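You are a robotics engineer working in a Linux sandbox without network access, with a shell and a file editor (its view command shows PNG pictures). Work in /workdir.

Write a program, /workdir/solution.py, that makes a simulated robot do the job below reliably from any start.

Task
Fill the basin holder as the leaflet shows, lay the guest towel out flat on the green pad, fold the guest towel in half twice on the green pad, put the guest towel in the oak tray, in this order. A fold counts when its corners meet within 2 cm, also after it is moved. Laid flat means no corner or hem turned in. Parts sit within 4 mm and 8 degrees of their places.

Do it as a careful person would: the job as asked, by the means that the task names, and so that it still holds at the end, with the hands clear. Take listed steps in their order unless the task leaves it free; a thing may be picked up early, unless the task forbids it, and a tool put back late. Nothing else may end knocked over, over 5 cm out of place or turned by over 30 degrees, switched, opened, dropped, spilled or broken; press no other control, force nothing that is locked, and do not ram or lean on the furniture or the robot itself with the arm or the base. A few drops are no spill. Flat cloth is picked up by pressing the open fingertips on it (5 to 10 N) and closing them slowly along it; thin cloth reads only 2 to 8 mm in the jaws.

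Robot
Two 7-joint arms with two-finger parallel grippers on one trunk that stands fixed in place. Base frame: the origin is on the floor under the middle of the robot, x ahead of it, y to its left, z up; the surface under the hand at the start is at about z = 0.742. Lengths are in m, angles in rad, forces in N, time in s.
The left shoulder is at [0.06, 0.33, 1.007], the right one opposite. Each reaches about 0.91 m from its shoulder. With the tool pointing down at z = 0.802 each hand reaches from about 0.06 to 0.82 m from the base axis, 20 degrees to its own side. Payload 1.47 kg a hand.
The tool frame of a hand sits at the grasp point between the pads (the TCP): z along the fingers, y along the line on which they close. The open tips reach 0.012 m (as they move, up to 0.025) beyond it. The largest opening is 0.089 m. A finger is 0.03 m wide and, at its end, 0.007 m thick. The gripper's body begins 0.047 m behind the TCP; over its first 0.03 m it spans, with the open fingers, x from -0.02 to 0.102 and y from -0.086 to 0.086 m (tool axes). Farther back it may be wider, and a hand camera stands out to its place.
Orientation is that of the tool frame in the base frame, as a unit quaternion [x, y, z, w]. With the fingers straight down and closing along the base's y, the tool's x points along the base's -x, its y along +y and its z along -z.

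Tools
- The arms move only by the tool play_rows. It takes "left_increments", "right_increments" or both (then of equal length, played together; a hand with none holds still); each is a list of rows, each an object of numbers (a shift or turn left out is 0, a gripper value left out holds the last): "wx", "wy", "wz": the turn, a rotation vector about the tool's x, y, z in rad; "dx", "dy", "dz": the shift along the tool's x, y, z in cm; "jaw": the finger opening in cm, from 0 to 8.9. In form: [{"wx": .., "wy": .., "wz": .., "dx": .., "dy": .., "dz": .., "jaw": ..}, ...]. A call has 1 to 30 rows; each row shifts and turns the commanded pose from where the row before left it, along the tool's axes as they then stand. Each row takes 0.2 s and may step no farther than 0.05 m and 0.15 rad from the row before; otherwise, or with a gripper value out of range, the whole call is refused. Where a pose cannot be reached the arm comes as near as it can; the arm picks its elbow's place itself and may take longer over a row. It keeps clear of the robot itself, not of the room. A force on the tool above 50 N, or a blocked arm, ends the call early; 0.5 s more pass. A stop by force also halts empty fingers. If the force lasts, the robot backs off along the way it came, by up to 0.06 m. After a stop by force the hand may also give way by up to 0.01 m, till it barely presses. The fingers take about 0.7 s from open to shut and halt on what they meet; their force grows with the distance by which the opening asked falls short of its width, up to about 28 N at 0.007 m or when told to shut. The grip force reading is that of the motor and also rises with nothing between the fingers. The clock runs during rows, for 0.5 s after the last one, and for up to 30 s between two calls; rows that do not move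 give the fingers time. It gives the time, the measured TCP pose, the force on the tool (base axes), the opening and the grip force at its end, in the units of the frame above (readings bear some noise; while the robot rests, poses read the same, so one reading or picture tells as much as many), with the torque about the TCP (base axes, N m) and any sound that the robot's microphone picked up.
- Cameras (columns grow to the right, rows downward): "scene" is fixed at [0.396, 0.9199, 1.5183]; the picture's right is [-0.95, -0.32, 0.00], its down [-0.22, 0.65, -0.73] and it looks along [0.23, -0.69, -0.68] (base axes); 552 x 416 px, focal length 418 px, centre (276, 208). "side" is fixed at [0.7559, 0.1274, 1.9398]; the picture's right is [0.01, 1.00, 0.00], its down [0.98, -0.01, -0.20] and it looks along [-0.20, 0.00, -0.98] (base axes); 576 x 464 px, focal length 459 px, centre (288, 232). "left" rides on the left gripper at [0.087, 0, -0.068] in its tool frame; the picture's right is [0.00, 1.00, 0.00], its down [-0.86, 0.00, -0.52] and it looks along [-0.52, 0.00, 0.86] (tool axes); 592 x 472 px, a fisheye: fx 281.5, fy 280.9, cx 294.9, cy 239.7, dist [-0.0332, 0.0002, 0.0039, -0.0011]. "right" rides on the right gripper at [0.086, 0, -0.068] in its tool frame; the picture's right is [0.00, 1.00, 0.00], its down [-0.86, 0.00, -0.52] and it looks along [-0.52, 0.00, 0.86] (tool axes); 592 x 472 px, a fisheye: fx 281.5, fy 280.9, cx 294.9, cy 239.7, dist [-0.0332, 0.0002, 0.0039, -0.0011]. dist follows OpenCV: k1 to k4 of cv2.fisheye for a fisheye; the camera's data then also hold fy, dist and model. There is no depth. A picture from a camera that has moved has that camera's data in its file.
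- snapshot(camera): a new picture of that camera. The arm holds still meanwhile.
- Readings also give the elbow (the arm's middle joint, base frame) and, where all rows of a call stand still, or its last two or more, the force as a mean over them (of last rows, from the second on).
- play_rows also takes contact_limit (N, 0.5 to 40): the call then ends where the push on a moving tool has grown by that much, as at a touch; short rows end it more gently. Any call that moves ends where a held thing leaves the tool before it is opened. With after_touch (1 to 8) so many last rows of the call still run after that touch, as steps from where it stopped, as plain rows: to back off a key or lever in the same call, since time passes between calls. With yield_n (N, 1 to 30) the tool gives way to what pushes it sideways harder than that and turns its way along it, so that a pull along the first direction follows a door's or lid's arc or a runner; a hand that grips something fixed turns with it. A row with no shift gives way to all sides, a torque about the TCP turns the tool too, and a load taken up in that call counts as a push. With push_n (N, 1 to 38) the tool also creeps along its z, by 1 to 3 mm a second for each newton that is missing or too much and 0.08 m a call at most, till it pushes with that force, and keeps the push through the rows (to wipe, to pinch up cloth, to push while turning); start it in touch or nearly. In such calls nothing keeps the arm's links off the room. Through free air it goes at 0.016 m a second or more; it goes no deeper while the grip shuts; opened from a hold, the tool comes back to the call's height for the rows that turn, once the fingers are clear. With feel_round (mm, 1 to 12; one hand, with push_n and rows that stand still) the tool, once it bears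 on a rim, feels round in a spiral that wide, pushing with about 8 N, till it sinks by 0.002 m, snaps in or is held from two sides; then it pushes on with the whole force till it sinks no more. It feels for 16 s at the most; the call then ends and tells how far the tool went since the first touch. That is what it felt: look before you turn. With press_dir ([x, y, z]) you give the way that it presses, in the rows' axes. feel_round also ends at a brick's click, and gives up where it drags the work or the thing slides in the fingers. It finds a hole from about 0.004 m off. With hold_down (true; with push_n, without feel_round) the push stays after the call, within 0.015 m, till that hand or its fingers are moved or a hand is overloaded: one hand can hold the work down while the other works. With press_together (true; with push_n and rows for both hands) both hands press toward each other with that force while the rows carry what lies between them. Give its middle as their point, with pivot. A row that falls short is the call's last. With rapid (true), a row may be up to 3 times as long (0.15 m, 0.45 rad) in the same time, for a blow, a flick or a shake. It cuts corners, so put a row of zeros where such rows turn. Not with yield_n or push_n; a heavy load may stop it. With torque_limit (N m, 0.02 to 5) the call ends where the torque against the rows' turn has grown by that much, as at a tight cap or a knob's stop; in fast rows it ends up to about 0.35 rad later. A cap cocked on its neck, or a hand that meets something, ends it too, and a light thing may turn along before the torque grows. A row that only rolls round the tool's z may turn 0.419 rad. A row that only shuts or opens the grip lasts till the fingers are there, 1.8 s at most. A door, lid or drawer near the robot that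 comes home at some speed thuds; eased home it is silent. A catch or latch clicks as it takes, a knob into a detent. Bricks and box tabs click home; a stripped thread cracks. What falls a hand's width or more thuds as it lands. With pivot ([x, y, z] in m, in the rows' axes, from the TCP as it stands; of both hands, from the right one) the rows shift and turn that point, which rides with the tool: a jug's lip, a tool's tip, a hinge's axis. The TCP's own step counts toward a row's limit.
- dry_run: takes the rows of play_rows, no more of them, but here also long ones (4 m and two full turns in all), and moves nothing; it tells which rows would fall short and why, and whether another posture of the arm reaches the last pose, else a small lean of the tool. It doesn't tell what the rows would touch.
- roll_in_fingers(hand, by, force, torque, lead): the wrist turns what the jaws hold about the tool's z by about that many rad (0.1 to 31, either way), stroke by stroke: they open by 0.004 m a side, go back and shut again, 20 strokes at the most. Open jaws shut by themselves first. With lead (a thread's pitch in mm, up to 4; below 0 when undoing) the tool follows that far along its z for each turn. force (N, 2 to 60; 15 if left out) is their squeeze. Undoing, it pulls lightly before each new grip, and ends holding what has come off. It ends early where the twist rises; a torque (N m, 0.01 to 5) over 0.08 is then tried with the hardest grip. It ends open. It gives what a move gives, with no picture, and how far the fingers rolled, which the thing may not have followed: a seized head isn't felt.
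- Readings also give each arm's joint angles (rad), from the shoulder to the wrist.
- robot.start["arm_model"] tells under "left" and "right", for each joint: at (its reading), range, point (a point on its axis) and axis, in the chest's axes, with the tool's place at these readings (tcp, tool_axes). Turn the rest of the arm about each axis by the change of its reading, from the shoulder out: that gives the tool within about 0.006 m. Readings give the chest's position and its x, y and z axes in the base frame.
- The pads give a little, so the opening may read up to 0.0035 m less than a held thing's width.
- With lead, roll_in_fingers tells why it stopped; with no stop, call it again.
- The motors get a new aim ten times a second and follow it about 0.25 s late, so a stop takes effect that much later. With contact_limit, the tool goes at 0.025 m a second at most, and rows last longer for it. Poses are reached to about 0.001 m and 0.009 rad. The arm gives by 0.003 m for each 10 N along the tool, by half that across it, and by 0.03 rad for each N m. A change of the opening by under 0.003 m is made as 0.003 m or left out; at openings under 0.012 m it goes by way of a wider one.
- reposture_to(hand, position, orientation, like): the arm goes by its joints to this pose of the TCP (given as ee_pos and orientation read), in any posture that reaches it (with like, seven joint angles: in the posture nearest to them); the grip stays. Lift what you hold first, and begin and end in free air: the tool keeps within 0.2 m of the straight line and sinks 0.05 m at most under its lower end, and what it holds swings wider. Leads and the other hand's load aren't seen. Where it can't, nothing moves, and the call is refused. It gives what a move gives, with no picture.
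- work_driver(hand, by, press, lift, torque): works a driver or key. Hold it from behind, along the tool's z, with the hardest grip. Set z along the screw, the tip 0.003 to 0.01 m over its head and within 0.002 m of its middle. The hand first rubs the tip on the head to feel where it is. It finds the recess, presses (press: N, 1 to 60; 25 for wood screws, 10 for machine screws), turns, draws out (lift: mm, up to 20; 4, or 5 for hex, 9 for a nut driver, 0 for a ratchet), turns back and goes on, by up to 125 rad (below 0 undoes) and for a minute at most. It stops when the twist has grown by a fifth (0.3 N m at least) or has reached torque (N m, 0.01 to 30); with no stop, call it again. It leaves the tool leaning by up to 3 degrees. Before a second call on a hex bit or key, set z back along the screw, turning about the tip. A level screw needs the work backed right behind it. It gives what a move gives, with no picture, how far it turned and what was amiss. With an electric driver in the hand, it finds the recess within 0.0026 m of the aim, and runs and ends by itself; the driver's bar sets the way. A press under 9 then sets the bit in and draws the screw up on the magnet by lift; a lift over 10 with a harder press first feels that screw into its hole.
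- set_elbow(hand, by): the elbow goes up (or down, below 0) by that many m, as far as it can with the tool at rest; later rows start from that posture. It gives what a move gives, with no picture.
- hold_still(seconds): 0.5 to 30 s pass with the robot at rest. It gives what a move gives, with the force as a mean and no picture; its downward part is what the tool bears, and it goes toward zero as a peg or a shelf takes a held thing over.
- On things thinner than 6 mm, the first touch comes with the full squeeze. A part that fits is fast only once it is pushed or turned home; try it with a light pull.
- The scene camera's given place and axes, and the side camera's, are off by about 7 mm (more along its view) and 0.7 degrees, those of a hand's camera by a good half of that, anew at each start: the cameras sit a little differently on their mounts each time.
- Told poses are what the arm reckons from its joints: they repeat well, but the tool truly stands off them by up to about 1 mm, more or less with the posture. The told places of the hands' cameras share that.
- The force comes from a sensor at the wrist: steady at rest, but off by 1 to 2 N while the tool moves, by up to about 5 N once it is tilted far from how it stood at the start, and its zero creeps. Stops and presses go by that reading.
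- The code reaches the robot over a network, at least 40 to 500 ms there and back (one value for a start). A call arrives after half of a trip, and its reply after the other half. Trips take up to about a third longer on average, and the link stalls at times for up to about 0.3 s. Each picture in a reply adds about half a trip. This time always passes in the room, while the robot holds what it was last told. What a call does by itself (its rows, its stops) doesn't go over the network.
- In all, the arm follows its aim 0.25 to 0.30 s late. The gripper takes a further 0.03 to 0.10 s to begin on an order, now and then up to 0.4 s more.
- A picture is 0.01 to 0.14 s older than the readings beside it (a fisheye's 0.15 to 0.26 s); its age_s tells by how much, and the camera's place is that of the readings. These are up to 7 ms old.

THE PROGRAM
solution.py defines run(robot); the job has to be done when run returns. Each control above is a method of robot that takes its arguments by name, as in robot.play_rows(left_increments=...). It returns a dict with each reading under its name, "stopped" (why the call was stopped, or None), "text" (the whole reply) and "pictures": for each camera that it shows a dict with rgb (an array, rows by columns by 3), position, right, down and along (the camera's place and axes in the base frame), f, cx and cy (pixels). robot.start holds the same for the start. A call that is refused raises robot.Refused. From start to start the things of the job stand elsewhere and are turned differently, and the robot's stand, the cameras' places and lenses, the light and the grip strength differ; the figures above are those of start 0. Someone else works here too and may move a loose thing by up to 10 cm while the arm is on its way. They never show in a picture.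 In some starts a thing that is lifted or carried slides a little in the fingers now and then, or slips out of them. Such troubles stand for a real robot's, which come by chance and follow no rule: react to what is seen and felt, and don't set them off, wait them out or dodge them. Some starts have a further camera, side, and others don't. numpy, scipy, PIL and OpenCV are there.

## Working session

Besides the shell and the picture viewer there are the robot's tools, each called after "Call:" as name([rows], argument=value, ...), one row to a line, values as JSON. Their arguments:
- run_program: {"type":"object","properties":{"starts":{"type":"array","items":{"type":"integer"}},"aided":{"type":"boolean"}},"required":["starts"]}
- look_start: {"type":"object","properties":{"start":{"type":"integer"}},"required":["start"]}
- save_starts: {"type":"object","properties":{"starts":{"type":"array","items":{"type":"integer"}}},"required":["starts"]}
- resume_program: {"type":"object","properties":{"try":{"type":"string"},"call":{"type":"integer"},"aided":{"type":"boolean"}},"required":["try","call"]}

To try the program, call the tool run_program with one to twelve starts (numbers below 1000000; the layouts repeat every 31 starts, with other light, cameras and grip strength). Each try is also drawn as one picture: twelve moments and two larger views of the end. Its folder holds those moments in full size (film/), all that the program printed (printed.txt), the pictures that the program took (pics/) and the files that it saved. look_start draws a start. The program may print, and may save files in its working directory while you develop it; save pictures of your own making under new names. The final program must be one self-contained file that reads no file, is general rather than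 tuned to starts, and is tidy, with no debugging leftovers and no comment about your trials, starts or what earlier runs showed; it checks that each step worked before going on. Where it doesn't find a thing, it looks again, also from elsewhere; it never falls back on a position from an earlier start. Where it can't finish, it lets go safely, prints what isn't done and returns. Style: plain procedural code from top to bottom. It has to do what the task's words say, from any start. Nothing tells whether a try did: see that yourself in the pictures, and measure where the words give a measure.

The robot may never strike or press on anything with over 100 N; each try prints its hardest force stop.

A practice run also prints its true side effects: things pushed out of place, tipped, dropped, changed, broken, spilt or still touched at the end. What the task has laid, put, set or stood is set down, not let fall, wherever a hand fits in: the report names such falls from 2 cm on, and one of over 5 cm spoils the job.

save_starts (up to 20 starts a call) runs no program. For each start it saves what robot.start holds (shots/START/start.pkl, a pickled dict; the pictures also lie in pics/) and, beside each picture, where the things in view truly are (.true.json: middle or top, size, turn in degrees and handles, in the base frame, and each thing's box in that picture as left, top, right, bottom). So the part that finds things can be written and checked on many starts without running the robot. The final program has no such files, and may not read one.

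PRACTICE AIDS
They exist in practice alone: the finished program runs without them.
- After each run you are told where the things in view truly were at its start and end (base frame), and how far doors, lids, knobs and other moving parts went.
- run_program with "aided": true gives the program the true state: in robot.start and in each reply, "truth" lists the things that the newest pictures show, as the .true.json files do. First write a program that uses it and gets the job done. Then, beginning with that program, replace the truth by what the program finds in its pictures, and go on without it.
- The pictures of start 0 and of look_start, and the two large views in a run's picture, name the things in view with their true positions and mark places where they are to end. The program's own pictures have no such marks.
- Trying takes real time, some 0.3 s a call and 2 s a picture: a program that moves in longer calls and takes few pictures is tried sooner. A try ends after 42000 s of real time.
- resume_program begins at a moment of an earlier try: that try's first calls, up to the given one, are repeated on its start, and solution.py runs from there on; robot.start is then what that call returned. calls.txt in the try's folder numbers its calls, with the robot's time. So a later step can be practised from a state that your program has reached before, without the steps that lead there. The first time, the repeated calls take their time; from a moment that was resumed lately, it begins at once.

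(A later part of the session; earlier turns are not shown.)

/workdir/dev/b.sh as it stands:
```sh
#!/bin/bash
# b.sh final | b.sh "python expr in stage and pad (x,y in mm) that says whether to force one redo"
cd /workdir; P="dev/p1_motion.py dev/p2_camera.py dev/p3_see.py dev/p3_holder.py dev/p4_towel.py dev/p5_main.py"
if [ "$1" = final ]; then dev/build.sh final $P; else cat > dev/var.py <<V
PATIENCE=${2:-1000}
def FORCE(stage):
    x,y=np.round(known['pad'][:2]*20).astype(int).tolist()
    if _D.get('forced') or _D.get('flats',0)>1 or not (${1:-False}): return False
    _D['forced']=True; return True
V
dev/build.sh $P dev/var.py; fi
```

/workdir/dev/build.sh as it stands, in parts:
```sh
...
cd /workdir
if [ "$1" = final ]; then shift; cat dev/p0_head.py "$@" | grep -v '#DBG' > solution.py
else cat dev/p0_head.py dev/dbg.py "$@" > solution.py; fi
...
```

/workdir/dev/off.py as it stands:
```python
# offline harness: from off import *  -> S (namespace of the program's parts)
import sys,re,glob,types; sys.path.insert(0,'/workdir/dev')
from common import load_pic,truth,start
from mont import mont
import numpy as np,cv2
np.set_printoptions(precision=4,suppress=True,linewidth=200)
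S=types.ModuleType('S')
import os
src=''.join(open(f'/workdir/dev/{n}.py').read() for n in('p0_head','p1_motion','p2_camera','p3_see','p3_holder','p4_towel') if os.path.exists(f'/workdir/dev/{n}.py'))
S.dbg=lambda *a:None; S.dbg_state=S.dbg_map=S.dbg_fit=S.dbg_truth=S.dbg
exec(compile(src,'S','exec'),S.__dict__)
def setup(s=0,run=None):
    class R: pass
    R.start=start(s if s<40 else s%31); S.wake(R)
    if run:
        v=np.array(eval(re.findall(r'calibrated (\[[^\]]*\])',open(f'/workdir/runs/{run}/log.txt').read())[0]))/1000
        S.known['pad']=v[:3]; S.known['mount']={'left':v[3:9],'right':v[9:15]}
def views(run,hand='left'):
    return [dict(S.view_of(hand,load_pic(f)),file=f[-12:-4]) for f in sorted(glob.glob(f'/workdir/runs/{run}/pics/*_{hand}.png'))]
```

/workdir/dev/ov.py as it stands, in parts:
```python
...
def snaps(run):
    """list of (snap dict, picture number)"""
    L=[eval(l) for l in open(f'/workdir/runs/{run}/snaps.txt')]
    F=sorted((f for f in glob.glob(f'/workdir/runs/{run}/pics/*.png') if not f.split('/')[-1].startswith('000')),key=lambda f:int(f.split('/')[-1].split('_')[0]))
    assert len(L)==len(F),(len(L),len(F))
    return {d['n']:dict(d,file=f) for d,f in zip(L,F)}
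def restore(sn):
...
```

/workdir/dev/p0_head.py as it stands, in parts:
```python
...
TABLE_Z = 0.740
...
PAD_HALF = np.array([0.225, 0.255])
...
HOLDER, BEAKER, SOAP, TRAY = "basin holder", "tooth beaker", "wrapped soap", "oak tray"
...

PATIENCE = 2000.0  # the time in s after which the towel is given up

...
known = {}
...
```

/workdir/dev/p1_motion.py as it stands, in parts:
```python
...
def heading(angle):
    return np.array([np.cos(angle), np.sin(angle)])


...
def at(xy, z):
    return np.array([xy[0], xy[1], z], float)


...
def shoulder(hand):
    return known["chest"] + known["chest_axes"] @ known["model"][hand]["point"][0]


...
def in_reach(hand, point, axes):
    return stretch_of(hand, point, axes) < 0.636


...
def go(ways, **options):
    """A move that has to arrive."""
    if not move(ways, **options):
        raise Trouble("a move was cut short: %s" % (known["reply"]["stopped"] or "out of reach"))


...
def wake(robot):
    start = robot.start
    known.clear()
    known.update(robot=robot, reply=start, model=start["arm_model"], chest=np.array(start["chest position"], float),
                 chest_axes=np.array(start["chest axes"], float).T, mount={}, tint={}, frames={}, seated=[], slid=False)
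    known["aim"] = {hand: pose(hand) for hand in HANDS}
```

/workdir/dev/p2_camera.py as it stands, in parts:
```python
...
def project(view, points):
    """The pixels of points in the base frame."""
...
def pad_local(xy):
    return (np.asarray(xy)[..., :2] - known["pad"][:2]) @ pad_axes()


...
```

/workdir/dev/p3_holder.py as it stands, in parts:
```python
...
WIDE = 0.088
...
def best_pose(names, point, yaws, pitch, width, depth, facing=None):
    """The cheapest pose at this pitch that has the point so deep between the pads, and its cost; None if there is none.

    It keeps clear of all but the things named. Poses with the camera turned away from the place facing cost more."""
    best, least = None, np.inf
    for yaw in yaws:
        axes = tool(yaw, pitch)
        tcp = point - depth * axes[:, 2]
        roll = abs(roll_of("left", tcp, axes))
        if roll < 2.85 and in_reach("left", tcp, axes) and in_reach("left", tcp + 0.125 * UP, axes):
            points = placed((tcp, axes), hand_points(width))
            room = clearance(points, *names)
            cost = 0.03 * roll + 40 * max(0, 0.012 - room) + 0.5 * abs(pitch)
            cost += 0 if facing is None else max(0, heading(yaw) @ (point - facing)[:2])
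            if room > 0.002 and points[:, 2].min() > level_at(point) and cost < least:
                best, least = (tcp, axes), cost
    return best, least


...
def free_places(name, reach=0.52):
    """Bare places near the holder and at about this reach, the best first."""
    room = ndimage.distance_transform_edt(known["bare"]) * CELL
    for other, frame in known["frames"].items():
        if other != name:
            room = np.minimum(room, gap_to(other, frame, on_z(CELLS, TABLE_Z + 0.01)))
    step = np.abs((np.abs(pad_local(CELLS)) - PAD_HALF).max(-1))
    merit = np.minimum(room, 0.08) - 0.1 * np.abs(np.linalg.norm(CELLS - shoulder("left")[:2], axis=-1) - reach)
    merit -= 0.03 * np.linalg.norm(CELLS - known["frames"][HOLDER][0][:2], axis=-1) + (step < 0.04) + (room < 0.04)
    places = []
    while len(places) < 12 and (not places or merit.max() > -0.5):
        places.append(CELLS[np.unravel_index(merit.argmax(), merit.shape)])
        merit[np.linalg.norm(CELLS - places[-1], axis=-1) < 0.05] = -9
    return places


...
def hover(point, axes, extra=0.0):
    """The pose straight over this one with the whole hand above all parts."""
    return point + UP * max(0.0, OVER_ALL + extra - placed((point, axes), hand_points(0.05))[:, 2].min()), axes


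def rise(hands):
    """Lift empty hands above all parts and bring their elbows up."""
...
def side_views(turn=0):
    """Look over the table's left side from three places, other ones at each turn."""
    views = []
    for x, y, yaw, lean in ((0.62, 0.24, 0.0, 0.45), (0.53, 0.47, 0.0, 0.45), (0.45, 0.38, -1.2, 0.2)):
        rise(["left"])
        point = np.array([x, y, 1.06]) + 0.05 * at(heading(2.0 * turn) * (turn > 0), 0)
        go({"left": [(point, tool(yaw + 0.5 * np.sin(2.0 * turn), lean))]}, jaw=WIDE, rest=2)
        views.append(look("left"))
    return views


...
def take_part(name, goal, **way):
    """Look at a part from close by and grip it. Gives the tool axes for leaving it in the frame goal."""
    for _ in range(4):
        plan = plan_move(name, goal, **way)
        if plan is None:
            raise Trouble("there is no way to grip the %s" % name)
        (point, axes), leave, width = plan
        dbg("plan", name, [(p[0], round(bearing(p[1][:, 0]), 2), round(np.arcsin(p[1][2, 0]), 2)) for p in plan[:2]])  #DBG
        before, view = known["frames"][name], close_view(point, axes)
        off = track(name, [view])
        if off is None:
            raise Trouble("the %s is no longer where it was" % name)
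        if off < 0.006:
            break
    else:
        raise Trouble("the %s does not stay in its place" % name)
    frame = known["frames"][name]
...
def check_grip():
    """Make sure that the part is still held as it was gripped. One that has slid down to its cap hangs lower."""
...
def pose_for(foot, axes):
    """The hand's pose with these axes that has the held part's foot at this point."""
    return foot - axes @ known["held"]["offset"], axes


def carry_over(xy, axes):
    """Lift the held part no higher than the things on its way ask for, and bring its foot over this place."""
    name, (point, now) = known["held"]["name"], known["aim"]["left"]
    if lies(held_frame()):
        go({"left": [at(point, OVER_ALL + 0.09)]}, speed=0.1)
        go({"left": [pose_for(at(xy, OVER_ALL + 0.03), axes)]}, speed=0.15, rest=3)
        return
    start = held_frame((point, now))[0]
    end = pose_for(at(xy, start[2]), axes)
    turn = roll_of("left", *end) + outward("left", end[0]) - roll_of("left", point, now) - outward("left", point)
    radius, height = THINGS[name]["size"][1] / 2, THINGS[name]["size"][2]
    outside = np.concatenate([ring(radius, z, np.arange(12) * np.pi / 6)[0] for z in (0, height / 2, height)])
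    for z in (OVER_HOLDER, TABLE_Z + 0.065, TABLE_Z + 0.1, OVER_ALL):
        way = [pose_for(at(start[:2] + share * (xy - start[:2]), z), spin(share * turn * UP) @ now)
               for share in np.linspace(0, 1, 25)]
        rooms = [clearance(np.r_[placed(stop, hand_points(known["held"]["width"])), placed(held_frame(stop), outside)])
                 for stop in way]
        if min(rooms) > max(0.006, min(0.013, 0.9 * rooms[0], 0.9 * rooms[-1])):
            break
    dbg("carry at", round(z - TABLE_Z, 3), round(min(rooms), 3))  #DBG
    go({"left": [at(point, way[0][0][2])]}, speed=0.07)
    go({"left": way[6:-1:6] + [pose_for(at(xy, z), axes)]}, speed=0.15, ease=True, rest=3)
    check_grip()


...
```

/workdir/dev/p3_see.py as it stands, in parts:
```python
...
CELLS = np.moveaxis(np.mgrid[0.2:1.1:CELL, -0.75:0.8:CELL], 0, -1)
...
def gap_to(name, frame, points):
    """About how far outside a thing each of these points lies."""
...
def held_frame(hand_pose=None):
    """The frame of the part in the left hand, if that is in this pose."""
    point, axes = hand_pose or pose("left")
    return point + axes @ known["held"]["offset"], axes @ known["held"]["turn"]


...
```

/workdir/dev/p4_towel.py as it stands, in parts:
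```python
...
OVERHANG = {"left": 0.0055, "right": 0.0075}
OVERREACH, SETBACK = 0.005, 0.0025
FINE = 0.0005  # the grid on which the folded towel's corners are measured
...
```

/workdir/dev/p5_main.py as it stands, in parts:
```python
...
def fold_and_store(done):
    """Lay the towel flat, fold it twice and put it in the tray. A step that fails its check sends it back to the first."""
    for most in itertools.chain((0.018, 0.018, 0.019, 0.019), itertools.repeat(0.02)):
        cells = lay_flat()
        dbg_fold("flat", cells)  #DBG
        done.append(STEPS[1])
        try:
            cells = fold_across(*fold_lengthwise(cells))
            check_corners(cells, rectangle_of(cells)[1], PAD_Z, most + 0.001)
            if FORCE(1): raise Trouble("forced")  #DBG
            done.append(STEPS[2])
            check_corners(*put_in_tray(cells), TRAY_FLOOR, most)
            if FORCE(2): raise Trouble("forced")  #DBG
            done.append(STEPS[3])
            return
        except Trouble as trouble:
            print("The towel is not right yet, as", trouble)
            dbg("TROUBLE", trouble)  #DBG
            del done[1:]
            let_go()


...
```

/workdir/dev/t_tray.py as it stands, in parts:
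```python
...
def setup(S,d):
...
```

```bash
cd /workdir; for f in p0_head p1_motion p3_see p3_holder p4_towel p5_main; do cp dev/$f.py dev/old7_$f.txt; done
python3 - <<'E'
def sub(f,a,b):
    s=open(f).read(); assert s.count(a)==1,(f,a,s.count(a)); open(f,'w').write(s.replace(a,b))
H='dev/p3_holder.py'
sub(H,'''    rise(["left"])
    go({"left": [hover(point - 0.08 * axes[:, 2], axes)]}, jaw=WIDE, rest=3)
''','''    rise(["left"])
    back = hover(point - 0.08 * axes[:, 2], axes)
    go({"left": [back if in_reach("left", *back) else hover(point, axes)]}, jaw=WIDE, rest=3)
''')
sub(H,'''    It keeps clear of all but the things named. Poses with the camera turned away from the place facing cost more."""''',
'''    It keeps clear of all but the things named. Poses that were tried before cost more, and so do those with the
    camera turned away from the place facing."""''')
sub(H,'''            cost += 0 if facing is None else max(0, heading(yaw) @ (point - facing)[:2])
''','''            cost += 0 if facing is None else max(0, heading(yaw) @ (point - facing)[:2])
            cost += 0.15 * sum(np.linalg.norm(old[0] - tcp) < 0.005 and np.abs(old[1] - axes).max() < 0.08 for old in known["tried"])
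''')
sub(H,'''        (point, axes), leave, width = plan
''','''        (point, axes), leave, width = plan
        known["tried"].append((point, axes))
''')
sub('dev/p1_motion.py','''frames={}, seated=[], slid=False)''','''frames={}, seated=[], tried=[],
                 slid=False)''')
sub(H,'''    go({"left": way[6:-1:6] + [pose_for(at(xy, z), axes)]}, speed=0.15, ease=True, rest=3)
    check_grip()
''','''    feet = np.array([at(held_frame(stop)[0], TABLE_Z) for stop in way])
    near = np.argmax(gap_to(HOLDER, known["frames"][HOLDER], feet) < radius + 0.025)
    for leg in (way[near % 6:near + 1:6], way[near + 6:-1:6] + [pose_for(at(xy, z), axes)]):
        go({"left": leg}, speed=0.15, ease=True, rest=3)
        check_grip()
''')
sub(H,'''    """Lift the held part no higher than the things on its way ask for, and bring its foot over this place."""''',
'''    """Lift the held part no higher than the things on its way ask for, and bring its foot over this place.

    The grip is checked at the end and just short of the holder, which a part that has slid down would catch."""''')
sub(H,'''    step = np.abs((np.abs(pad_local(CELLS)) - PAD_HALF).max(-1))
    merit = np.minimum(room, 0.08) - 0.1 * np.abs(np.linalg.norm(CELLS - shoulder("left")[:2], axis=-1) - reach)
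    merit -= 0.03 * np.linalg.norm(CELLS - known["frames"][HOLDER][0][:2], axis=-1) + (step < 0.04) + (room < 0.04)
''','''    off_pad = (np.abs(pad_local(CELLS)) - PAD_HALF).max(-1)
    merit = np.minimum(room, 0.08) - 0.1 * np.abs(np.linalg.norm(CELLS - shoulder("left")[:2], axis=-1) - reach)
    merit -= 0.03 * np.linalg.norm(CELLS - known["frames"][HOLDER][0][:2], axis=-1) + (np.abs(off_pad) < 0.04) + (room < 0.04)
    merit -= 0.06 * (name == SOAP) * (off_pad < 0)  # the soap's wrapper is hard to tell from the pad
''')
sub('dev/p5_main.py','(0.018, 0.018, 0.019, 0.019)','(0.016, 0.016, 0.017, 0.018, 0.019)')
sub('dev/p4_towel.py','OVERREACH, SETBACK = 0.005, 0.0025','OVERREACH, SETBACK = 0.005, 0.004')
sub('dev/p0_head.py','PATIENCE = 2000.0','PATIENCE = 2400.0')
E
dev/b.sh final; python3 dev/lint.py
cat dev/ov.py; nproc; ls runs/029_start14 runs/029_start14/pics | head -80
```

```text
1971 solution.py
unused []
# ov.py run start pic name ... : overlay
import sys; sys.path.insert(0,'/workdir/dev')
from off import *
def pic(run,n,hand='left'): return S.view_of(hand,load_pic(f'/workdir/runs/{run}/pics/{n:03d}_{hand}.png'))
def draw(v,items,scale=1):
    im=v['rgb'].astype(np.uint8)[...,::-1].copy(); im[~v['free']]=im[~v['free']]//2+np.array([60,0,0],np.uint8)
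    im=cv2.resize(im,None,fx=scale,fy=scale,interpolation=cv2.INTER_CUBIC)
    for n,f in items:
        P=S.placed(f,S.edges_of(n,S.within(f,S.camera_pose(v)[0]))[0])
        for p in S.project(v,P): cv2.circle(im,tuple(np.rint((p+.5)*scale-.5).astype(int)),1,(0,0,255),-1)
    return im
def snaps(run):
    """list of (snap dict, picture number)"""
    L=[eval(l) for l in open(f'/workdir/runs/{run}/snaps.txt')]
    F=sorted((f for f in glob.glob(f'/workdir/runs/{run}/pics/*.png') if not f.split('/')[-1].startswith('000')),key=lambda f:int(f.split('/')[-1].split('_')[0]))
    assert len(L)==len(F),(len(L),len(F))
    return {d['n']:dict(d,file=f) for d,f in zip(L,F)}
def restore(sn):
    from scipy.spatial.transform import Rotation
    S.known['frames']={k:(np.array(v[0]),np.array(v[1])) for k,v in sn['frames'].items()}
    S.known['seated']=list(sn['seated'])
    S.known.pop('held',None)
    if sn['held']: S.known['held']={k:(np.array(v) if k in('offset','turn') else v) for k,v in sn['held'].items()}
    r=dict(S.known['reply'])
    for h in S.HANDS:
        r[h+'_ee_pos']=sn['pose'][h][0]; r[h+'_orientation']=Rotation.from_matrix(np.array(sn['pose'][h][1])).as_quat(); r[h+'_opening']=sn['open'][h]
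    S.known['reply']=r
    hand='left' if 'left' in sn['file'] else 'right'
    return S.view_of(hand,load_pic(sn['file']))
def prep(run):
    s=int(run.split('start')[1]); setup(s,run)
    V=views(run)[:6]; views(run,'right')
    S.map_table(V)
    return snaps(run)
2
runs/029_start14:
calls.txt
film
film.png
joints.txt
log.txt
pics
printed.txt
snaps.txt
solution.py

runs/029_start14/pics:
000_left.json
000_left.png
000_right.json
000_right.png
000_scene.json
000_scene.png
000_side.json
000_side.png
005_left.json
005_left.png
006_right.json
006_right.png
009_left.json
009_left.png
010_right.json
010_right.png
014_left.json
014_left.png
016_left.json
016_left.png
019_left.json
019_left.png
022_left.json
022_left.png
038_left.json
038_left.png
048_left.json
048_left.png
051_left.json
051_left.png
054_left.json
054_left.png
058_left.json
058_left.png
061_left.json
061_left.png
063_left.json
063_left.png
066_left.json
066_left.png
068_left.json
068_left.png
071_left.json
071_left.png
074_left.json
074_left.png
079_left.json
079_left.png
083_left.json
083_left.png
087_left.json
087_left.png
093_left.json
093_left.png
095_left.json
095_left.png
101_left.json
101_left.png
104_left.json
104_left.png
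107_left.json
107_left.png
110_left.json
110_left.png
116_left.json
116_left.png
118_left.json
118_left.png
```

```bash
cd /workdir; grep -v '^$' runs/029_start14/printed.txt | cut -c1-220 | head -150
```

```text
Trying again, as the mouthwash bottle slid down in the fingers
Trying again, as a move was cut short: stopped in row 4 (left hand): the held thing left the tool; the commanded pose is now the measured one
Trying again, as the wrapped soap was not found
Trying again, as the wrapped soap was not found
Trying again, as the wrapped soap was not found
Trying again, as the wrapped soap was not found
Trying again, as the wrapped soap was not found
Trying again, as the wrapped soap was not found
Trying again, as the wrapped soap was not found
Trying again, as the wrapped soap was not found
Trying again, as the wrapped soap was not found
Trying again, as the wrapped soap was not found
Stopping, as not all parts could be put in the holder
```

```bash
cd /workdir; cut -c1-260 runs/029_start14/log.txt | head -130; grep -n "" runs/029_start14/calls.txt | sed -n 95,175p | cut -c1-160
```

```text
[25/91 c15] calibrated [628.3, 0.1, 2.1, 0.4, 2.6, 9.5, 0.0, 3.0, -6.1, -1.4, -2.3, -10.8, -3.8, 2.1, 2.5] [26, 179, 137, 151, 87, 111, 179, 126, 64] 0.12518648788870423
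[25/94 c15] locate basin holder (array([0.524, 0.284, 0.742]), np.False_) [(np.float64(0.95), 0), (np.float64(0.58), 0), (np.float64(0.48), 0)]
[25/95 c15] seated? toothbrush tube [ 0. -0.  0.] 0.31 0.14
[25/95 c15] seated? tooth beaker [-0.001  0.     0.   ] 0.3 0.0
[25/95 c15] seated? mouthwash bottle [ 0. -0.  0.] 0.36 0.0
[25/95 c15] seated? hand cream bottle [0. 0. 0.] 0.37 0.0
[25/95 c15] seated? wrapped soap [0.    0.002 0.   ] 0.42 0.0
[25/97 c15] locate toothbrush tube (array([0.598, 0.435, 0.74 ]), np.False_) [(np.float64(0.87), 0), (np.float64(0.87), 0), (np.float64(0.38), 1)]
[25/101 c15] locate tooth beaker (array([0.443, 0.405, 0.74 ]), np.False_) [(np.float64(0.7), 0), (np.float64(0.7), 0), (np.float64(0.7), 0)]
[25/103 c15] locate mouthwash bottle (array([0.721, 0.471, 0.74 ]), np.False_) [(np.float64(0.78), 0), (np.float64(0.77), 0), (np.float64(0.77), 0)]
[25/106 c15] locate hand cream bottle (array([0.549, 0.452, 0.74 ]), np.False_) [(np.float64(0.79), 0), (np.float64(0.79), 0), (np.float64(0.79), 0)]
[25/110 c15] locate wrapped soap (array([0.75 , 0.351, 0.74 ]), np.False_) [(np.float64(0.88), 0), (np.float64(0.47), 1), (np.float64(0.41), 1)]
[25/110 c15] stock ERR tube[0, 1, 0] beak[0, 1, -1] blue[1, 0, -1] pink[1, 1, -1] soap[1, 0, 0] yaw-1.1 hold[0, 1, 1] yaw0.5
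[36/141 c17] track wrapped soap [ 0.001 -0.001  0.   ] 0.57
[36/142 c17] locate wrapped soap (array([0.749, 0.351, 0.74 ]), np.False_) [(np.float64(0.82), 0), (np.float64(0.82), 0), (np.float64(0.69), 0)]
[36/142 c17] LAY wrapped soap holder [0.566 0.208 0.751] 0.3
[44/167 c20]    ! play_rows the left forearm leant on something, up to 4 N
[55/217 c24]    ! play_rows stopped in row 9 (left hand): the force on the tool changed by as much as was asked; the commanded pose now lies on the row's line, as far along as th
[59/230 c27] slide [ 0.006 -0.019] 0.21320588435922697 [0.627 0.316 0.771]
[61/239 c29] track basin holder [ 0.001 -0.     0.001] 0.97
[71/276 c35] slid ERR hold[2, -1, 0] tilt1 foot0.74 yaw0.4
[80/312 c42] track basin holder [-0.002  0.001  0.   ] 0.98
[80/312 c42] seated? toothbrush tube [-0.    -0.002  0.   ] 0.34 0.06
[80/312 c42] seated? tooth beaker [-0.     0.001  0.   ] 0.3 0.0
[80/312 c42] seated? mouthwash bottle [0.001 0.    0.   ] 0.4 0.0
[80/313 c42] seated? hand cream bottle [0. 0. 0.] 0.42 0.0
[80/313 c42] seated? wrapped soap [-0.     0.003  0.   ] 0.58 0.0
[80/313 c42] locate toothbrush tube (array([0.598, 0.434, 0.74 ]), np.False_) [(np.float64(0.9), 0), (np.float64(0.36), 0), (np.float64(0.35), 1)]
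[80/314 c42] locate tooth beaker (array([0.437, 0.418, 0.74 ]), np.False_) [(np.float64(0.8), 0), (np.float64(0.79), 0), (np.float64(0.79), 0)]
[80/315 c42] locate mouthwash bottle (array([0.721, 0.472, 0.74 ]), np.False_) [(np.float64(0.78), 0), (np.float64(0.78), 0), (np.float64(0.77), 0)]
[80/315 c42] locate hand cream bottle (array([0.549, 0.452, 0.74 ]), np.False_) [(np.float64(0.84), 0), (np.float64(0.5), 0), (np.float64(0.4), 1)]
[80/316 c42] locate wrapped soap (array([0.572, 0.186, 0.751]), np.True_) [(np.float64(0.5), 1), (np.float64(0.49), 1), (np.float64(0.49), 1)]
[80/316 c42] stock ERR tube[0, 0, 0] beak[0, 0, -1] blue[1, 1, -1] pink[1, 1, -1] soap? tilt90 foot0.742 hold[0, 0, 0] yaw0.1
[96/364 c49] track basin holder [ 0. -0.  0.] 0.98
[96/364 c49] seated? toothbrush tube [ 0. -0.  0.] 0.31 0.04
[96/365 c49] seated? tooth beaker [0. 0. 0.] 0.31 0.0
[96/365 c49] seated? mouthwash bottle [0.001 0.    0.   ] 0.41 0.0
[96/365 c49] seated? hand cream bottle [0.    0.001 0.   ] 0.41 0.0
[96/365 c49] seated? wrapped soap [0.001 0.002 0.   ] 0.5 0.0
[96/366 c49] locate toothbrush tube (array([0.598, 0.434, 0.74 ]), np.False_) [(np.float64(0.89), 0), (np.float64(0.36), 0), (np.float64(0.35), 0)]
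[96/367 c49] locate tooth beaker (array([0.437, 0.418, 0.74 ]), np.False_) [(np.float64(0.8), 0), (np.float64(0.8), 0), (np.float64(0.8), 0)]
[96/368 c49] locate mouthwash bottle (array([0.721, 0.471, 0.74 ]), np.False_) [(np.float64(0.79), 0), (np.float64(0.79), 0), (np.float64(0.79), 0)]
[96/369 c49] locate hand cream bottle (array([0.548, 0.452, 0.74 ]), np.False_) [(np.float64(0.78), 0), (np.float64(0.78), 0), (np.float64(0.78), 0)]
[96/370 c49] locate wrapped soap (array([0.756, 0.022, 0.742]), np.False_) [(np.float64(0.45), 0), (np.float64(0.45), 0), (np.float64(0.44), 0)]
[96/370 c49] stock ERR tube[0, 0, 0] beak[0, 0, -1] blue[1, 0, -1] pink[0, 1, -1] soap? tilt90 foot0.742 hold[0, 0, 0] yaw0.1
[110/414 c55] track basin holder [-0. -0.  0.] 0.98
[110/414 c55] seated? toothbrush tube [ 0. -0.  0.] 0.3 0.11
[110/414 c55] seated? tooth beaker [0.    0.001 0.   ] 0.32 0.0
[110/414 c55] seated? mouthwash bottle [0. 0. 0.] 0.42 0.0
[110/414 c55] seated? hand cream bottle [-0.     0.001  0.   ] 0.42 0.0
[110/414 c55] seated? wrapped soap [-0.     0.002  0.   ] 0.4 0.0
[110/415 c55] locate toothbrush tube (array([0.598, 0.434, 0.74 ]), np.False_) [(np.float64(0.89), 0), (np.float64(0.3), 0), (np.float64(0.29), 1)]
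[110/416 c55] locate tooth beaker (array([0.437, 0.418, 0.74 ]), np.False_) [(np.float64(0.81), 0), (np.float64(0.26), 0), (np.float64(0.25), 0)]
[110/418 c55] locate mouthwash bottle (array([0.721, 0.471, 0.74 ]), np.False_) [(np.float64(0.78), 0), (np.float64(0.78), 0), (np.float64(0.77), 0)]
[110/419 c55] locate hand cream bottle (array([0.549, 0.451, 0.74 ]), np.False_) [(np.float64(0.78), 0), (np.float64(0.78), 0), (np.float64(0.78), 0)]
[110/421 c55] locate wrapped soap (array([0.551, 0.203, 0.751]), np.True_) [(np.float64(0.47), 1), (np.float64(0.43), 1), (np.float64(0.4), 1)]
[110/421 c55] stock ERR tube[0, 0, 0] beak[0, 0, -1] blue[1, 0, -1] pink[1, 0, -1] soap? tilt90 foot0.742 hold[0, 0, 0] yaw0.1
[110/422 c55] plan toothbrush tube [(array([0.598, 0.434, 0.82 ]), np.float64(0.26), np.float64(0.0)), (array([0.431, 0.236, 0.831]), np.float64(-0.26), np.float64(0.0))]
[122/456 c57] track toothbrush tube [-0.001 -0.001  0.   ] 0.87
[129/477 c62] gripped 0.0192 ERR tube[0, 0, 0] tilt0 foot0.74
[129/477 c62] carry at 0.047 0.015
[134/504 c65] track basin holder [ 0.001 -0.001  0.002] 0.82
[134/504 c65] aim ERR hold[1, -1, 0] tilt1 foot0.74 yaw-0.2
[139/525 c67]    ! play_rows stopped in row 12 (left hand): the force on the tool changed by as much as was asked; the commanded pose now lies on the row's line, as far along as t
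[139/527 c68] pushed -0.0011 ERR tube[-1, 0, 0] tilt0 foot0.75
[145/550 c73] released ERR tube[0, -2, 0] tilt2 foot0.75
[145/551 c73] track basin holder [-0.001  0.001 -0.001] 0.88
[145/551 c73] seated? toothbrush tube [-0.001  0.002  0.   ] 0.74 1.0
[145/551 c73] plan tooth beaker [(array([0.437, 0.418, 0.812]), np.float64(0.26), np.float64(0.0)), (array([0.48 , 0.251, 0.822]), np.float64(-0.26), np.float64(0.0))]
[150/564 c75] track tooth beaker [ 0. -0.  0.] 0.91
[156/586 c80] gripped 0.0552 ERR beak[0, 0, -1] tilt0 foot0.74
[156/586 c80] carry at 0.1 0.014
[162/610 c83] track basin holder [ 0.    -0.001  0.001] 0.84
[162/610 c83] aim ERR hold[1, 0, 0] tilt1 foot0.74 yaw-0.1
[164/622 c85] track basin holder [-0.001 -0.001  0.002] 0.7
[164/623 c85] locate basin holder (array([0.529, 0.264, 0.744]), np.False_) [(np.float64(0.64), 0), (np.float64(0.55), 0), (np.float64(0.4), 0)]
[164/623 c85] aim ERR hold[0, -2, 0] tilt1 foot0.74 yaw-0.1
[169/648 c87]    ! play_rows stopped in row 11 (left hand): the force on the tool changed by as much as was asked; the commanded pose now lies on the row's line, as far along as t
[169/651 c88] pushed -0.0011 ERR beak[0, 0, -1] tilt0 foot0.75
[176/672 c93] released ERR beak[1, -2, 0] tilt1 foot0.749
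[176/672 c93] track basin holder [-0.     0.002 -0.   ] 0.85
[176/672 c93] seated? tooth beaker [-0.001  0.001  0.   ] 0.9 1.0
[176/673 c93] plan mouthwash bottle [(array([0.721, 0.471, 0.8  ]), np.float64(0.26), np.float64(0.0)), (array([0.531, 0.267, 0.811]), np.float64(0.26), np.float64(0.0))]
[180/685 c95] track mouthwash bottle [-0.001 -0.001  0.   ] 0.8
[186/706 c100] gripped 0.0296 ERR blue[0, -1, -1] tilt0 foot0.74
[186/706 c100] carry at 0.047 0.011
[192/734 c102] TROUBLE the mouthwash bottle slid down in the fingers
[192/734 c102] carry at 0.122 0.026
[193/740 c103]    ! play_rows stopped in row 4 (left hand): the held thing left the tool; the commanded pose is now the measured one
[193/740 c103] TROUBLE a move was cut short: stopped in row 4 (left hand): the held thing left the tool; the commanded pose is now the measured one
[202/772 c110] track basin holder [ 0.001  0.001 -0.001] 0.29
[202/773 c110] locate basin holder (array([0.529, 0.227, 0.742]), np.False_) [(np.float64(0.94), 0), (np.float64(0.62), 0), (np.float64(0.34), 0)]
[202/773 c110] seated? toothbrush tube [0. 0. 0.] 0.88 1.0
[202/773 c110] seated? tooth beaker [-0.001 -0.     0.   ] 0.89 1.0
[202/773 c110] seated? mouthwash bottle [0. 0. 0.] 0.46 0.0
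[202/773 c110] seated? hand cream bottle [0. 0. 0.] 0.4 0.0
[202/773 c110] seated? wrapped soap [ 0.002 -0.001  0.   ] 0.42 0.0
[202/774 c110] locate mouthwash bottle (array([0.535, 0.297, 0.755]), np.True_) [(np.float64(0.75), 1), (np.float64(0.74), 1), (np.float64(0.74), 1)]
[202/774 c110] locate hand cream bottle (array([0.549, 0.452, 0.74 ]), np.False_) [(np.float64(0.85), 0), (np.float64(0.85), 0), (np.float64(0.44), 0)]
[202/775 c110] locate wrapped soap (array([0.762, 0.011, 0.742]), np.False_) [(np.float64(0.48), 0), (np.float64(0.46), 0), (np.float64(0.44), 0)]
[202/775 c110] stock ERR tube[0, 0, 1] beak[1, -1, 0] blue[0, -1, 0] tilt90 foot0.74 pink[1, 1, -1] soap? tilt90 foot0.742 hold[0, 0, 0] yaw0.1
[214/816 c116] track basin holder [-0. -0.  0.] 0.95
[214/816 c116] seated? toothbrush tube [0.    0.001 0.   ] 0.85 1.0
[214/816 c116] seated? tooth beaker [-0. -0.  0.] 0.86 1.0
[214/816 c116] seated? mouthwash bottle [0. 0. 0.] 0.46 0.0
[214/816 c116] seated? hand cream bottle [0. 0. 0.] 0.43 0.0
[214/816 c116] seated? wrapped soap [ 0.001 -0.002  0.   ] 0.38 0.0
[214/817 c116] locate mouthwash bottle (array([0.535, 0.297, 0.755]), np.True_) [(np.float64(0.77), 1), (np.float64(0.77), 1), (np.float64(0.76), 1)]
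[214/818 c116] locate hand cream bottle (array([0.548, 0.452, 0.74 ]), np.False_) [(np.float64(0.81), 0), (np.float64(0.81), 0), (np.float64(0.37), 0)]
[214/819 c116] locate wrapped soap (array([0.758, 0.018, 0.742]), np.False_) [(np.float64(0.43), 0), (np.float64(0.42), 0), (np.float64(0.42), 0)]
[214/819 c116] stock ERR tube[0, 0, 1] beak[1, -1, 0] blue[0, -1, 0] tilt90 foot0.74 pink[0, 1, -1] soap? tilt90 foot0.742 hold[0, 0, 0] yaw0.1
[226/859 c122] track basin holder [-0.  0.  0.] 0.95
[226/859 c122] seated? toothbrush tube [0.    0.001 0.   ] 0.86 1.0
[226/859 c122] seated? tooth beaker [-0. -0.  0.] 0.89 1.0
[226/859 c122] seated? mouthwash bottle [0. 0. 0.] 0.46 0.0
[226/859 c122] seated? hand cream bottle [0. 0. 0.] 0.42 0.0
[226/859 c122] seated? wrapped soap [ 0.    -0.002  0.   ] 0.38 0.01
[226/861 c122] locate mouthwash bottle (array([0.535, 0.298, 0.755]), np.True_) [(np.float64(0.75), 1), (np.float64(0.75), 1), (np.float64(0.75), 1)]
[226/862 c122] locate hand cream bottle (array([0.548, 0.452, 0.74 ]), np.False_) [(np.float64(0.81), 0), (np.float64(0.8), 0), (np.float64(0.8), 0)]
[226/864 c122] locate wrapped soap (array([0.765, 0.013, 0.742]), np.False_) [(np.float64(0.41), 0), (np.float64(0.41), 0), (np.float64(0.41), 0)]
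[226/864 c122] stock ERR tube[0, 0, 1] beak[1, 0, 0] blue[0, 0, 0] tilt90 foot0.74 pink[0, 1, -1] soap? tilt90 foot0.742 hold[0, 0, 0] yaw0.1
[226/864 c122] plan mouthwash bottle [(array([0.552, 0.332, 0.769]), np.float64(1.1), np.float64(0.2)), (array([0.519, 0.085, 0.771]), np.float64(1.32), np.float64(0.2))]
[237/895 c124] track mouthwash bottle [ 0.001 -0.001  0.   ] 0.8
[243/916 c129] gripped 0.0296 ERR blue[0, -1, 0] tilt90 foot0.74
[253/957 c133]    ! play_rows stopped in row 10 (left hand): the force on the tool changed by as much as was asked; the commanded pose now lies on the row's line, as far along as t
[266/999 c142] track basin holder [-0. -0.  0.] 0.95
[266/999 c142] seated? toothbrush tube [-0.  0.  0.] 0.87 1.0
[266/999 c142] seated? tooth beaker [-0.  0.  0.] 0.85 1.0
[266/999 c142] seated? mouthwash bottle [0.001 0.    0.   ] 0.44 0.0
[266/999 c142] seated? hand cream bottle [0. 0. 0.] 0.39 0.0
95:95 179.9 s snapshot
96:96 181.1 s play_rows
97:97 182.3 s play_rows
98:98 184.6 s play_rows
99:99 185.8 s play_rows
100:100 185.9 s snapshot
101:101 187.5 s play_rows
102:102 191.8 s play_rows
103:103 193.1 s play_rows
104:104 194.2 s play_rows
105:105 196.0 s play_rows
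106:106 196.2 s snapshot
107:107 198.5 s play_rows
108:108 198.6 s snapshot
109:109 201.6 s play_rows
110:110 201.7 s snapshot
111:111 208.6 s play_rows
112:112 208.8 s snapshot
113:113 211.1 s play_rows
114:114 211.2 s snapshot
115:115 214.2 s play_rows
116:116 214.3 s snapshot
117:117 220.3 s play_rows
118:118 220.4 s snapshot
119:119 222.8 s play_rows
120:120 222.9 s snapshot
121:121 225.8 s play_rows
122:122 226.0 s snapshot
123:123 236.8 s play_rows
124:124 236.9 s snapshot
125:125 238.1 s play_rows
126:126 239.5 s play_rows
127:127 241.8 s play_rows
128:128 243.0 s play_rows
129:129 243.2 s snapshot
130:130 245.9 s play_rows
131:131 248.9 s play_rows
132:132 250.8 s play_rows
133:133 253.4 s play_rows
134:134 254.4 s play_rows
135:135 255.7 s play_rows
136:136 257.1 s play_rows
137:137 260.2 s play_rows
138:138 260.4 s snapshot
139:139 262.8 s play_rows
140:140 263.1 s snapshot
141:141 266.0 s play_rows
142:142 266.1 s snapshot
143:143 270.8 s reposture_to
144:144 274.3 s play_rows
145:145 274.4 s snapshot
146:146 276.8 s play_rows
147:147 276.9 s snapshot
148:148 279.8 s play_rows
149:149 280.0 s snapshot
150:150 285.7 s play_rows
151:151 285.8 s snapshot
152:152 288.2 s play_rows
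153:153 288.3 s snapshot
154:154 291.3 s play_rows
155:155 291.4 s snapshot
156:156 299.5 s play_rows
157:157 299.7 s snapshot
158:158 301.2 s play_rows
159:159 302.7 s play_rows
160:160 304.9 s play_rows
161:161 306.1 s play_rows
162:162 306.3 s snapshot
163:163 309.0 s play_rows
164:164 315.7 s play_rows
165:165 317.1 s play_rows
166:166 319.2 s play_rows
167:167 321.7 s play_rows
168:168 322.8 s play_rows
169:169 324.0 s play_rows
170:170 325.3 s play_rows
171:171 329.9 s play_rows
172:172 330.0 s snapshot
173:173 332.4 s play_rows
174:174 332.6 s snapshot
175:175 335.5 s play_rows
```

```bash
cd /workdir; cat > dev/t_soap2.py <<'E'
from ov import *
run='029_start14'; setup(14,run); sn=snaps(run); K=S.known
print(sorted(sn))
ims=[]
for n in [38,48,51,54,61,63,66,68,71,74,110,116]:
    if n not in sn: continue
    v=restore(sn[n])
    t=[t for k in sorted(sn) if k<=n for t in sn[k]['truth'] if t['name']==S.SOAP][-1]
    p=S.project(v,np.array(t['centre'])).astype(int)
    im=np.pad(v['rgb'].astype(np.uint8)[...,::-1],((60,60),(60,60),(0,0)))[p[1]:p[1]+120,p[0]:p[0]+120]
    if im.shape[:2]!=(120,120): continue
    im=cv2.resize(im,None,fx=3,fy=3,interpolation=cv2.INTER_CUBIC); cv2.putText(im,str(n),(5,20),0,.7,(0,0,255),2); ims.append(im)
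while len(ims)%4: ims.append(ims[0]*0)
cv2.imwrite('/workdir/v/soap.png',np.vstack([np.hstack(ims[i:i+4]) for i in range(0,len(ims),4)]))
E
cd dev; python3 t_soap2.py
```

```text
[4, 5, 7, 8, 11, 13, 15, 17, 29, 37, 40, 42, 45, 47, 49, 51, 53, 55, 57, 62, 65, 68, 73, 75, 80, 83, 85, 88, 93, 95, 100, 106, 108, 110, 112, 114, 116, 118, 120, 122, 124, 129, 138, 140, 142, 145, 147, 149, 151, 153, 155, 157, 162, 172, 174, 176, 178, 180, 182, 184, 186, 188, 191, 196, 199, 202, 207, 209, 214, 217, 219, 222, 227, 230, 232, 234, 236, 238, 240, 242, 244, 246, 249, 251, 253, 255, 257, 259, 261, 263, 265, 268, 270, 272, 274, 276, 278, 280, 282, 284, 288, 290, 292, 294, 296, 298, 300, 302, 304, 307, 309, 311, 313, 315, 317, 319, 321, 323, 326, 328, 330, 332, 334, 336, 338, 340, 342, 345, 347, 349, 351, 353, 355, 357, 359, 361, 364, 366, 368, 371, 373, 375, 377, 379, 381, 384, 386, 388, 390, 392, 394, 396, 398, 400]
```

```bash
cd /workdir/dev; sed -i 's/\[38,48,51,54,61,63,66,68,71,74,110,116\]/[37,40,42,45,47,49,51,53,55,106,108,110]/' t_soap2.py; python3 t_soap2.py >/dev/null; python3 t_soap.py "[42,49,55,110,116,122]"
```

```text
42 [0.587, 0.214, 0.751] -163.0
  truth merits [np.float64(0.46), np.float64(0.46), np.float64(0.43), np.float64(0.49)] [1.0, 1.0, 0.86, 1.0] single [np.float64(0.57), np.float64(0.48), np.float64(0.59)]
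  spots [([0.572, 0.208], np.float64(0.24)), ([0.596, 0.2], np.float64(1.44)), ([0.584, 0.23], np.float64(1.92)), ([0.578, 0.182], np.float64(0.48))]
  z 0.01 [[0.27 0.07 0.05]] [[ 0.13 -0.01  0.01]] [[4.84 5.02 4.91]]
  z 0.03 [[0.27 0.07 0.05]] [[ 0.14 -0.    0.  ]] [[5.03 4.98 4.77]]
  z 0.043 [[0.15 0.07 0.04]] [[ 0.06 -0.    0.01]] [[4.87 4.87 4.51]]
  pad [[0.01 0.01 0.02]] [[-0.    0.01  0.02]] [[4.65 4.79 4.73]]
49 [0.587, 0.214, 0.751] -163.0
  truth merits [np.float64(0.49), np.float64(0.48), np.float64(0.4), np.float64(0.45)] [1.0, 0.74, 0.72, 1.0] single [np.float64(0.6), np.float64(0.38), np.float64(0.64)]
  spots [([0.572, 0.206], np.float64(0.24)), ([0.596, 0.198], np.float64(1.68)), ([0.78, -0.01], np.float64(0.96)), ([0.584, 0.228], np.float64(1.92))]
  z 0.01 [[0.24 0.27 0.25]] [[0.13 0.14 0.13]] [[5.12 4.96 5.17]]
  z 0.03 [[0.07 0.06 0.06]] [[-0.02 -0.01 -0.01]] [[4.88 5.02 5.03]]
  z 0.043 [[0.05 0.06 0.06]] [[ 0.   -0.    0.01]] [[4.78 4.91 5.01]]
  pad [[0.02 0.   0.  ]] [[-0.01  0.01 -0.  ]] [[4.63 4.79 4.74]]
55 [0.587, 0.214, 0.751] -163.0
  truth merits [np.float64(0.56), np.float64(0.54), np.float64(0.56), np.float64(0.56)] [1.0, 0.78, 1.0, 0.79] single [np.float64(0.62), np.float64(0.5), np.float64(0.64)]
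  spots [([0.572, 0.208], np.float64(0.24)), ([0.596, 0.2], np.float64(1.2)), ([0.584, 0.23], np.float64(1.92)), ([0.558, 0.23], np.float64(0.48))]
  z 0.01 [[0.16 0.17 0.06]] [[ 0.04  0.07 -0.01]] [[5.06 5.27 5.14]]
  z 0.03 [[0.15 0.17 0.06]] [[ 0.04  0.06 -0.01]] [[4.93 5.16 5.07]]
  z 0.043 [[0.09 0.1  0.08]] [[0.   0.01 0.  ]] [[4.67 4.82 4.84]]
  pad [[0.02 0.01 0.01]] [[-0.    0.    0.01]] [[4.74 4.88 4.85]]
110 [0.585, 0.17, 0.751] -175.0
  truth merits [np.float64(0.37), np.float64(0.39), np.float64(0.43), np.float64(0.44)] [1.0, 0.78, 0.94, 0.78] single [np.float64(0.6), np.float64(0.47), np.float64(0.45)]
  spots [([0.57, 0.164], np.float64(3.12)), ([0.594, 0.156], np.float64(1.2)), ([0.576, 0.138], np.float64(0.48))]
  z 0.01 [[0.13 0.2  0.07]] [[0.02 0.12 0.01]] [[4.79 5.41 5.18]]
  z 0.03 [[0.16 0.18 0.08]] [[0.04 0.08 0.01]] [[4.9  5.23 5.1 ]]
  z 0.043 [[0.18 0.14 0.09]] [[0.02 0.02 0.01]] [[4.86 5.01 4.97]]
  pad [[-0.   -0.01  0.02]] [[-0.01  0.01  0.02]] [[4.75 4.87 4.87]]
116 [0.585, 0.17, 0.751] -175.0
  truth merits [np.float64(0.33), np.float64(0.44), np.float64(0.37), np.float64(0.43)] [1.0, 0.78, 1.0, 0.78] single [np.float64(0.47), np.float64(0.43), np.float64(0.49)]
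  spots [([0.57, 0.16], np.float64(3.12)), ([0.596, 0.158], np.float64(1.2)), ([0.78, -0.008], np.float64(0.96)), ([0.58, 0.136], np.float64(0.72))]
  z 0.01 [[0.07 0.17 0.16]] [[0.01 0.08 0.06]] [[5.14 5.28 4.98]]
  z 0.03 [[0.08 0.16 0.15]] [[0.02 0.1  0.07]] [[5.26 5.42 5.15]]
  z 0.043 [[0.05 0.07 0.05]] [[0.02 0.01 0.  ]] [[5.13 5.12 4.99]]
  pad [[ 0.02 -0.02  0.01]] [[ 0.01 -0.    0.  ]] [[4.81 4.97 4.97]]
122 [0.585, 0.17, 0.751] -175.0
  truth merits [np.float64(0.46), np.float64(0.51), np.float64(0.3), np.float64(0.51)] [1.0, 1.0, 0.35, 0.93] single [np.float64(0.65), np.float64(0.53), np.float64(0.5)]
  spots [([0.57, 0.166], np.float64(3.12)), ([0.594, 0.158], np.float64(1.2)), ([0.576, 0.14], np.float64(0.48))]
  z 0.01 [[0.15 0.16 0.08]] [[0.07 0.09 0.01]] [[5.15 5.4  5.26]]
  z 0.03 [[0.17 0.15 0.07]] [[ 0.07  0.06 -0.01]] [[5.14 5.23 5.16]]
  z 0.043 [[0.15 0.12 0.07]] [[0.08 0.05 0.01]] [[5.02 5.03 5.  ]]
  pad [[ 0.02 -0.02  0.01]] [[ 0.01 -0.    0.01]] [[4.81 4.96 4.98]]
```

View /workdir/v/soap.png

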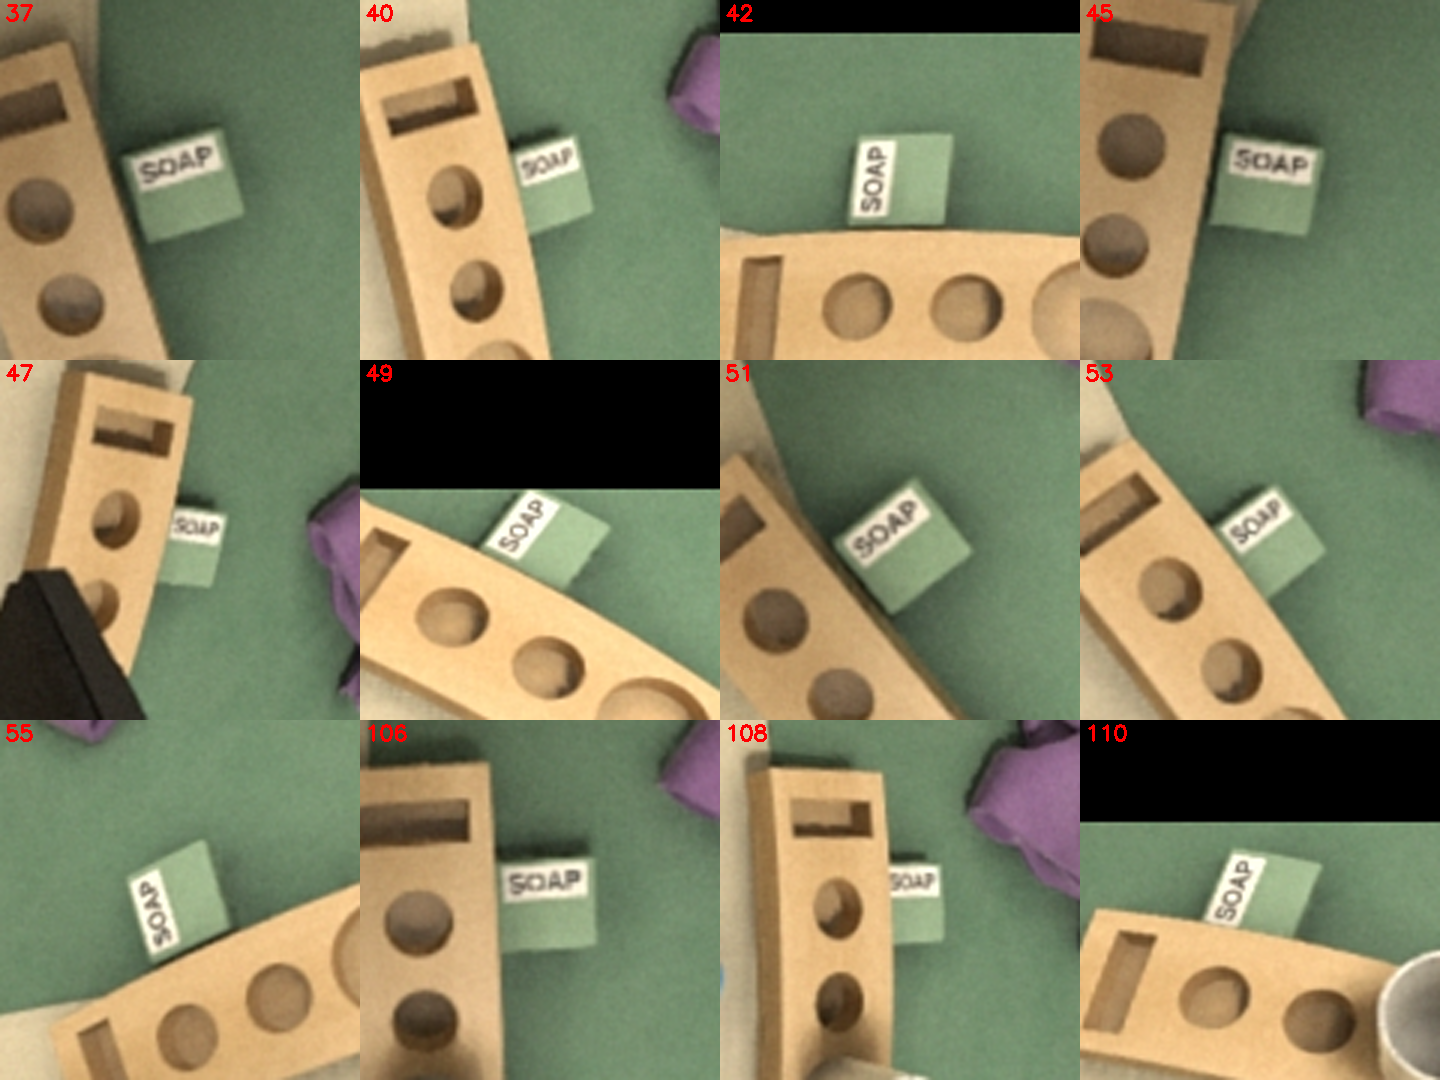

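```bash
cd /workdir; cat dev/var.py; for r in runs/02[6-9]_*; do echo "$r: $(grep -v '^$' $r/printed.txt | grep -E 'slip|slid|left the tool|soap' | cut -c18-80 | sort | uniq -c | tr '\n' ';')"; done | grep -v ': $'; grep -l "locate wrapped soap.*True_" runs/*/log.txt
```

```text
SCENES=[([0.63,0.32],4,'holder'),([0.633,0.54],2,'holder'),([0.439,0.308],3,'holder'),([0.487,0.376],1,'holder'),([0.633,0.42],0,'holder'),([0.576,0.256],2,'holder'),
([0.504,0.355],1,'near'),([0.518,0.32],0,'near'),([0.614,0.315],3,'near'),([0.598,0.315],2,'near'),([0.591,0.255],0,'near'),([0.524,0.283],4,'holder')]
runs/026_start310:       1 a move was cut short: stopped in row 5 (left hand): the held th;      1 a move was cut short: stopped in row 9 (left hand): the held th;      1 the wrapped soap is not seen in its socket;
runs/026_start316:       1 a move was cut short: stopped in row 4 (left hand): the held th;
runs/026_start327:       1 a move was cut short: stopped in row 5 (left hand): the held th;      1 a move was cut short: stopped in row 6 (left hand): the held th;
runs/026_start338:       1 a move was cut short: stopped in row 5 (left hand): the held th;      1 a move was cut short: stopped in row 7 (left hand): the held th;      1 a move was cut short: stopped in row 9 (left hand): the held th;
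runs/027_start311:       1 a move was cut short: stopped in row 10 (left hand): the held t;
runs/027_start315:       1 a move was cut short: stopped in row 4 (left hand): the held th;      1 a move was cut short: stopped in row 7 (left hand): the held th;      1 the wrapped soap is not seen in its socket;
runs/027_start317:       1 a move was cut short: stopped in row 7 (left hand): the held th;
runs/027_start340:       1 the wrapped soap is not seen in its socket;
runs/028_start352:       1 a move was cut short: stopped in row 5 (left hand): the held th;
runs/028_start370:       1 the hand cream bottle slid down in the fingers;
runs/029_start0:       2 a move was cut short: stopped in row 5 (left hand): the held th;      2 a move was cut short: stopped in row 6 (left hand): the held th;
runs/029_start14:       1 a move was cut short: stopped in row 4 (left hand): the held th;      1 the mouthwash bottle slid down in the fingers;     10 the wrapped soap was not found;
runs/029_start16:       1 a move was cut short: stopped in row 4 (left hand): the held th;      1 a move was cut short: stopped in row 5 (left hand): the held th;      1 a move was cut short: stopped in row 9 (left hand): the held th;
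runs/029_start14/log.txt
```

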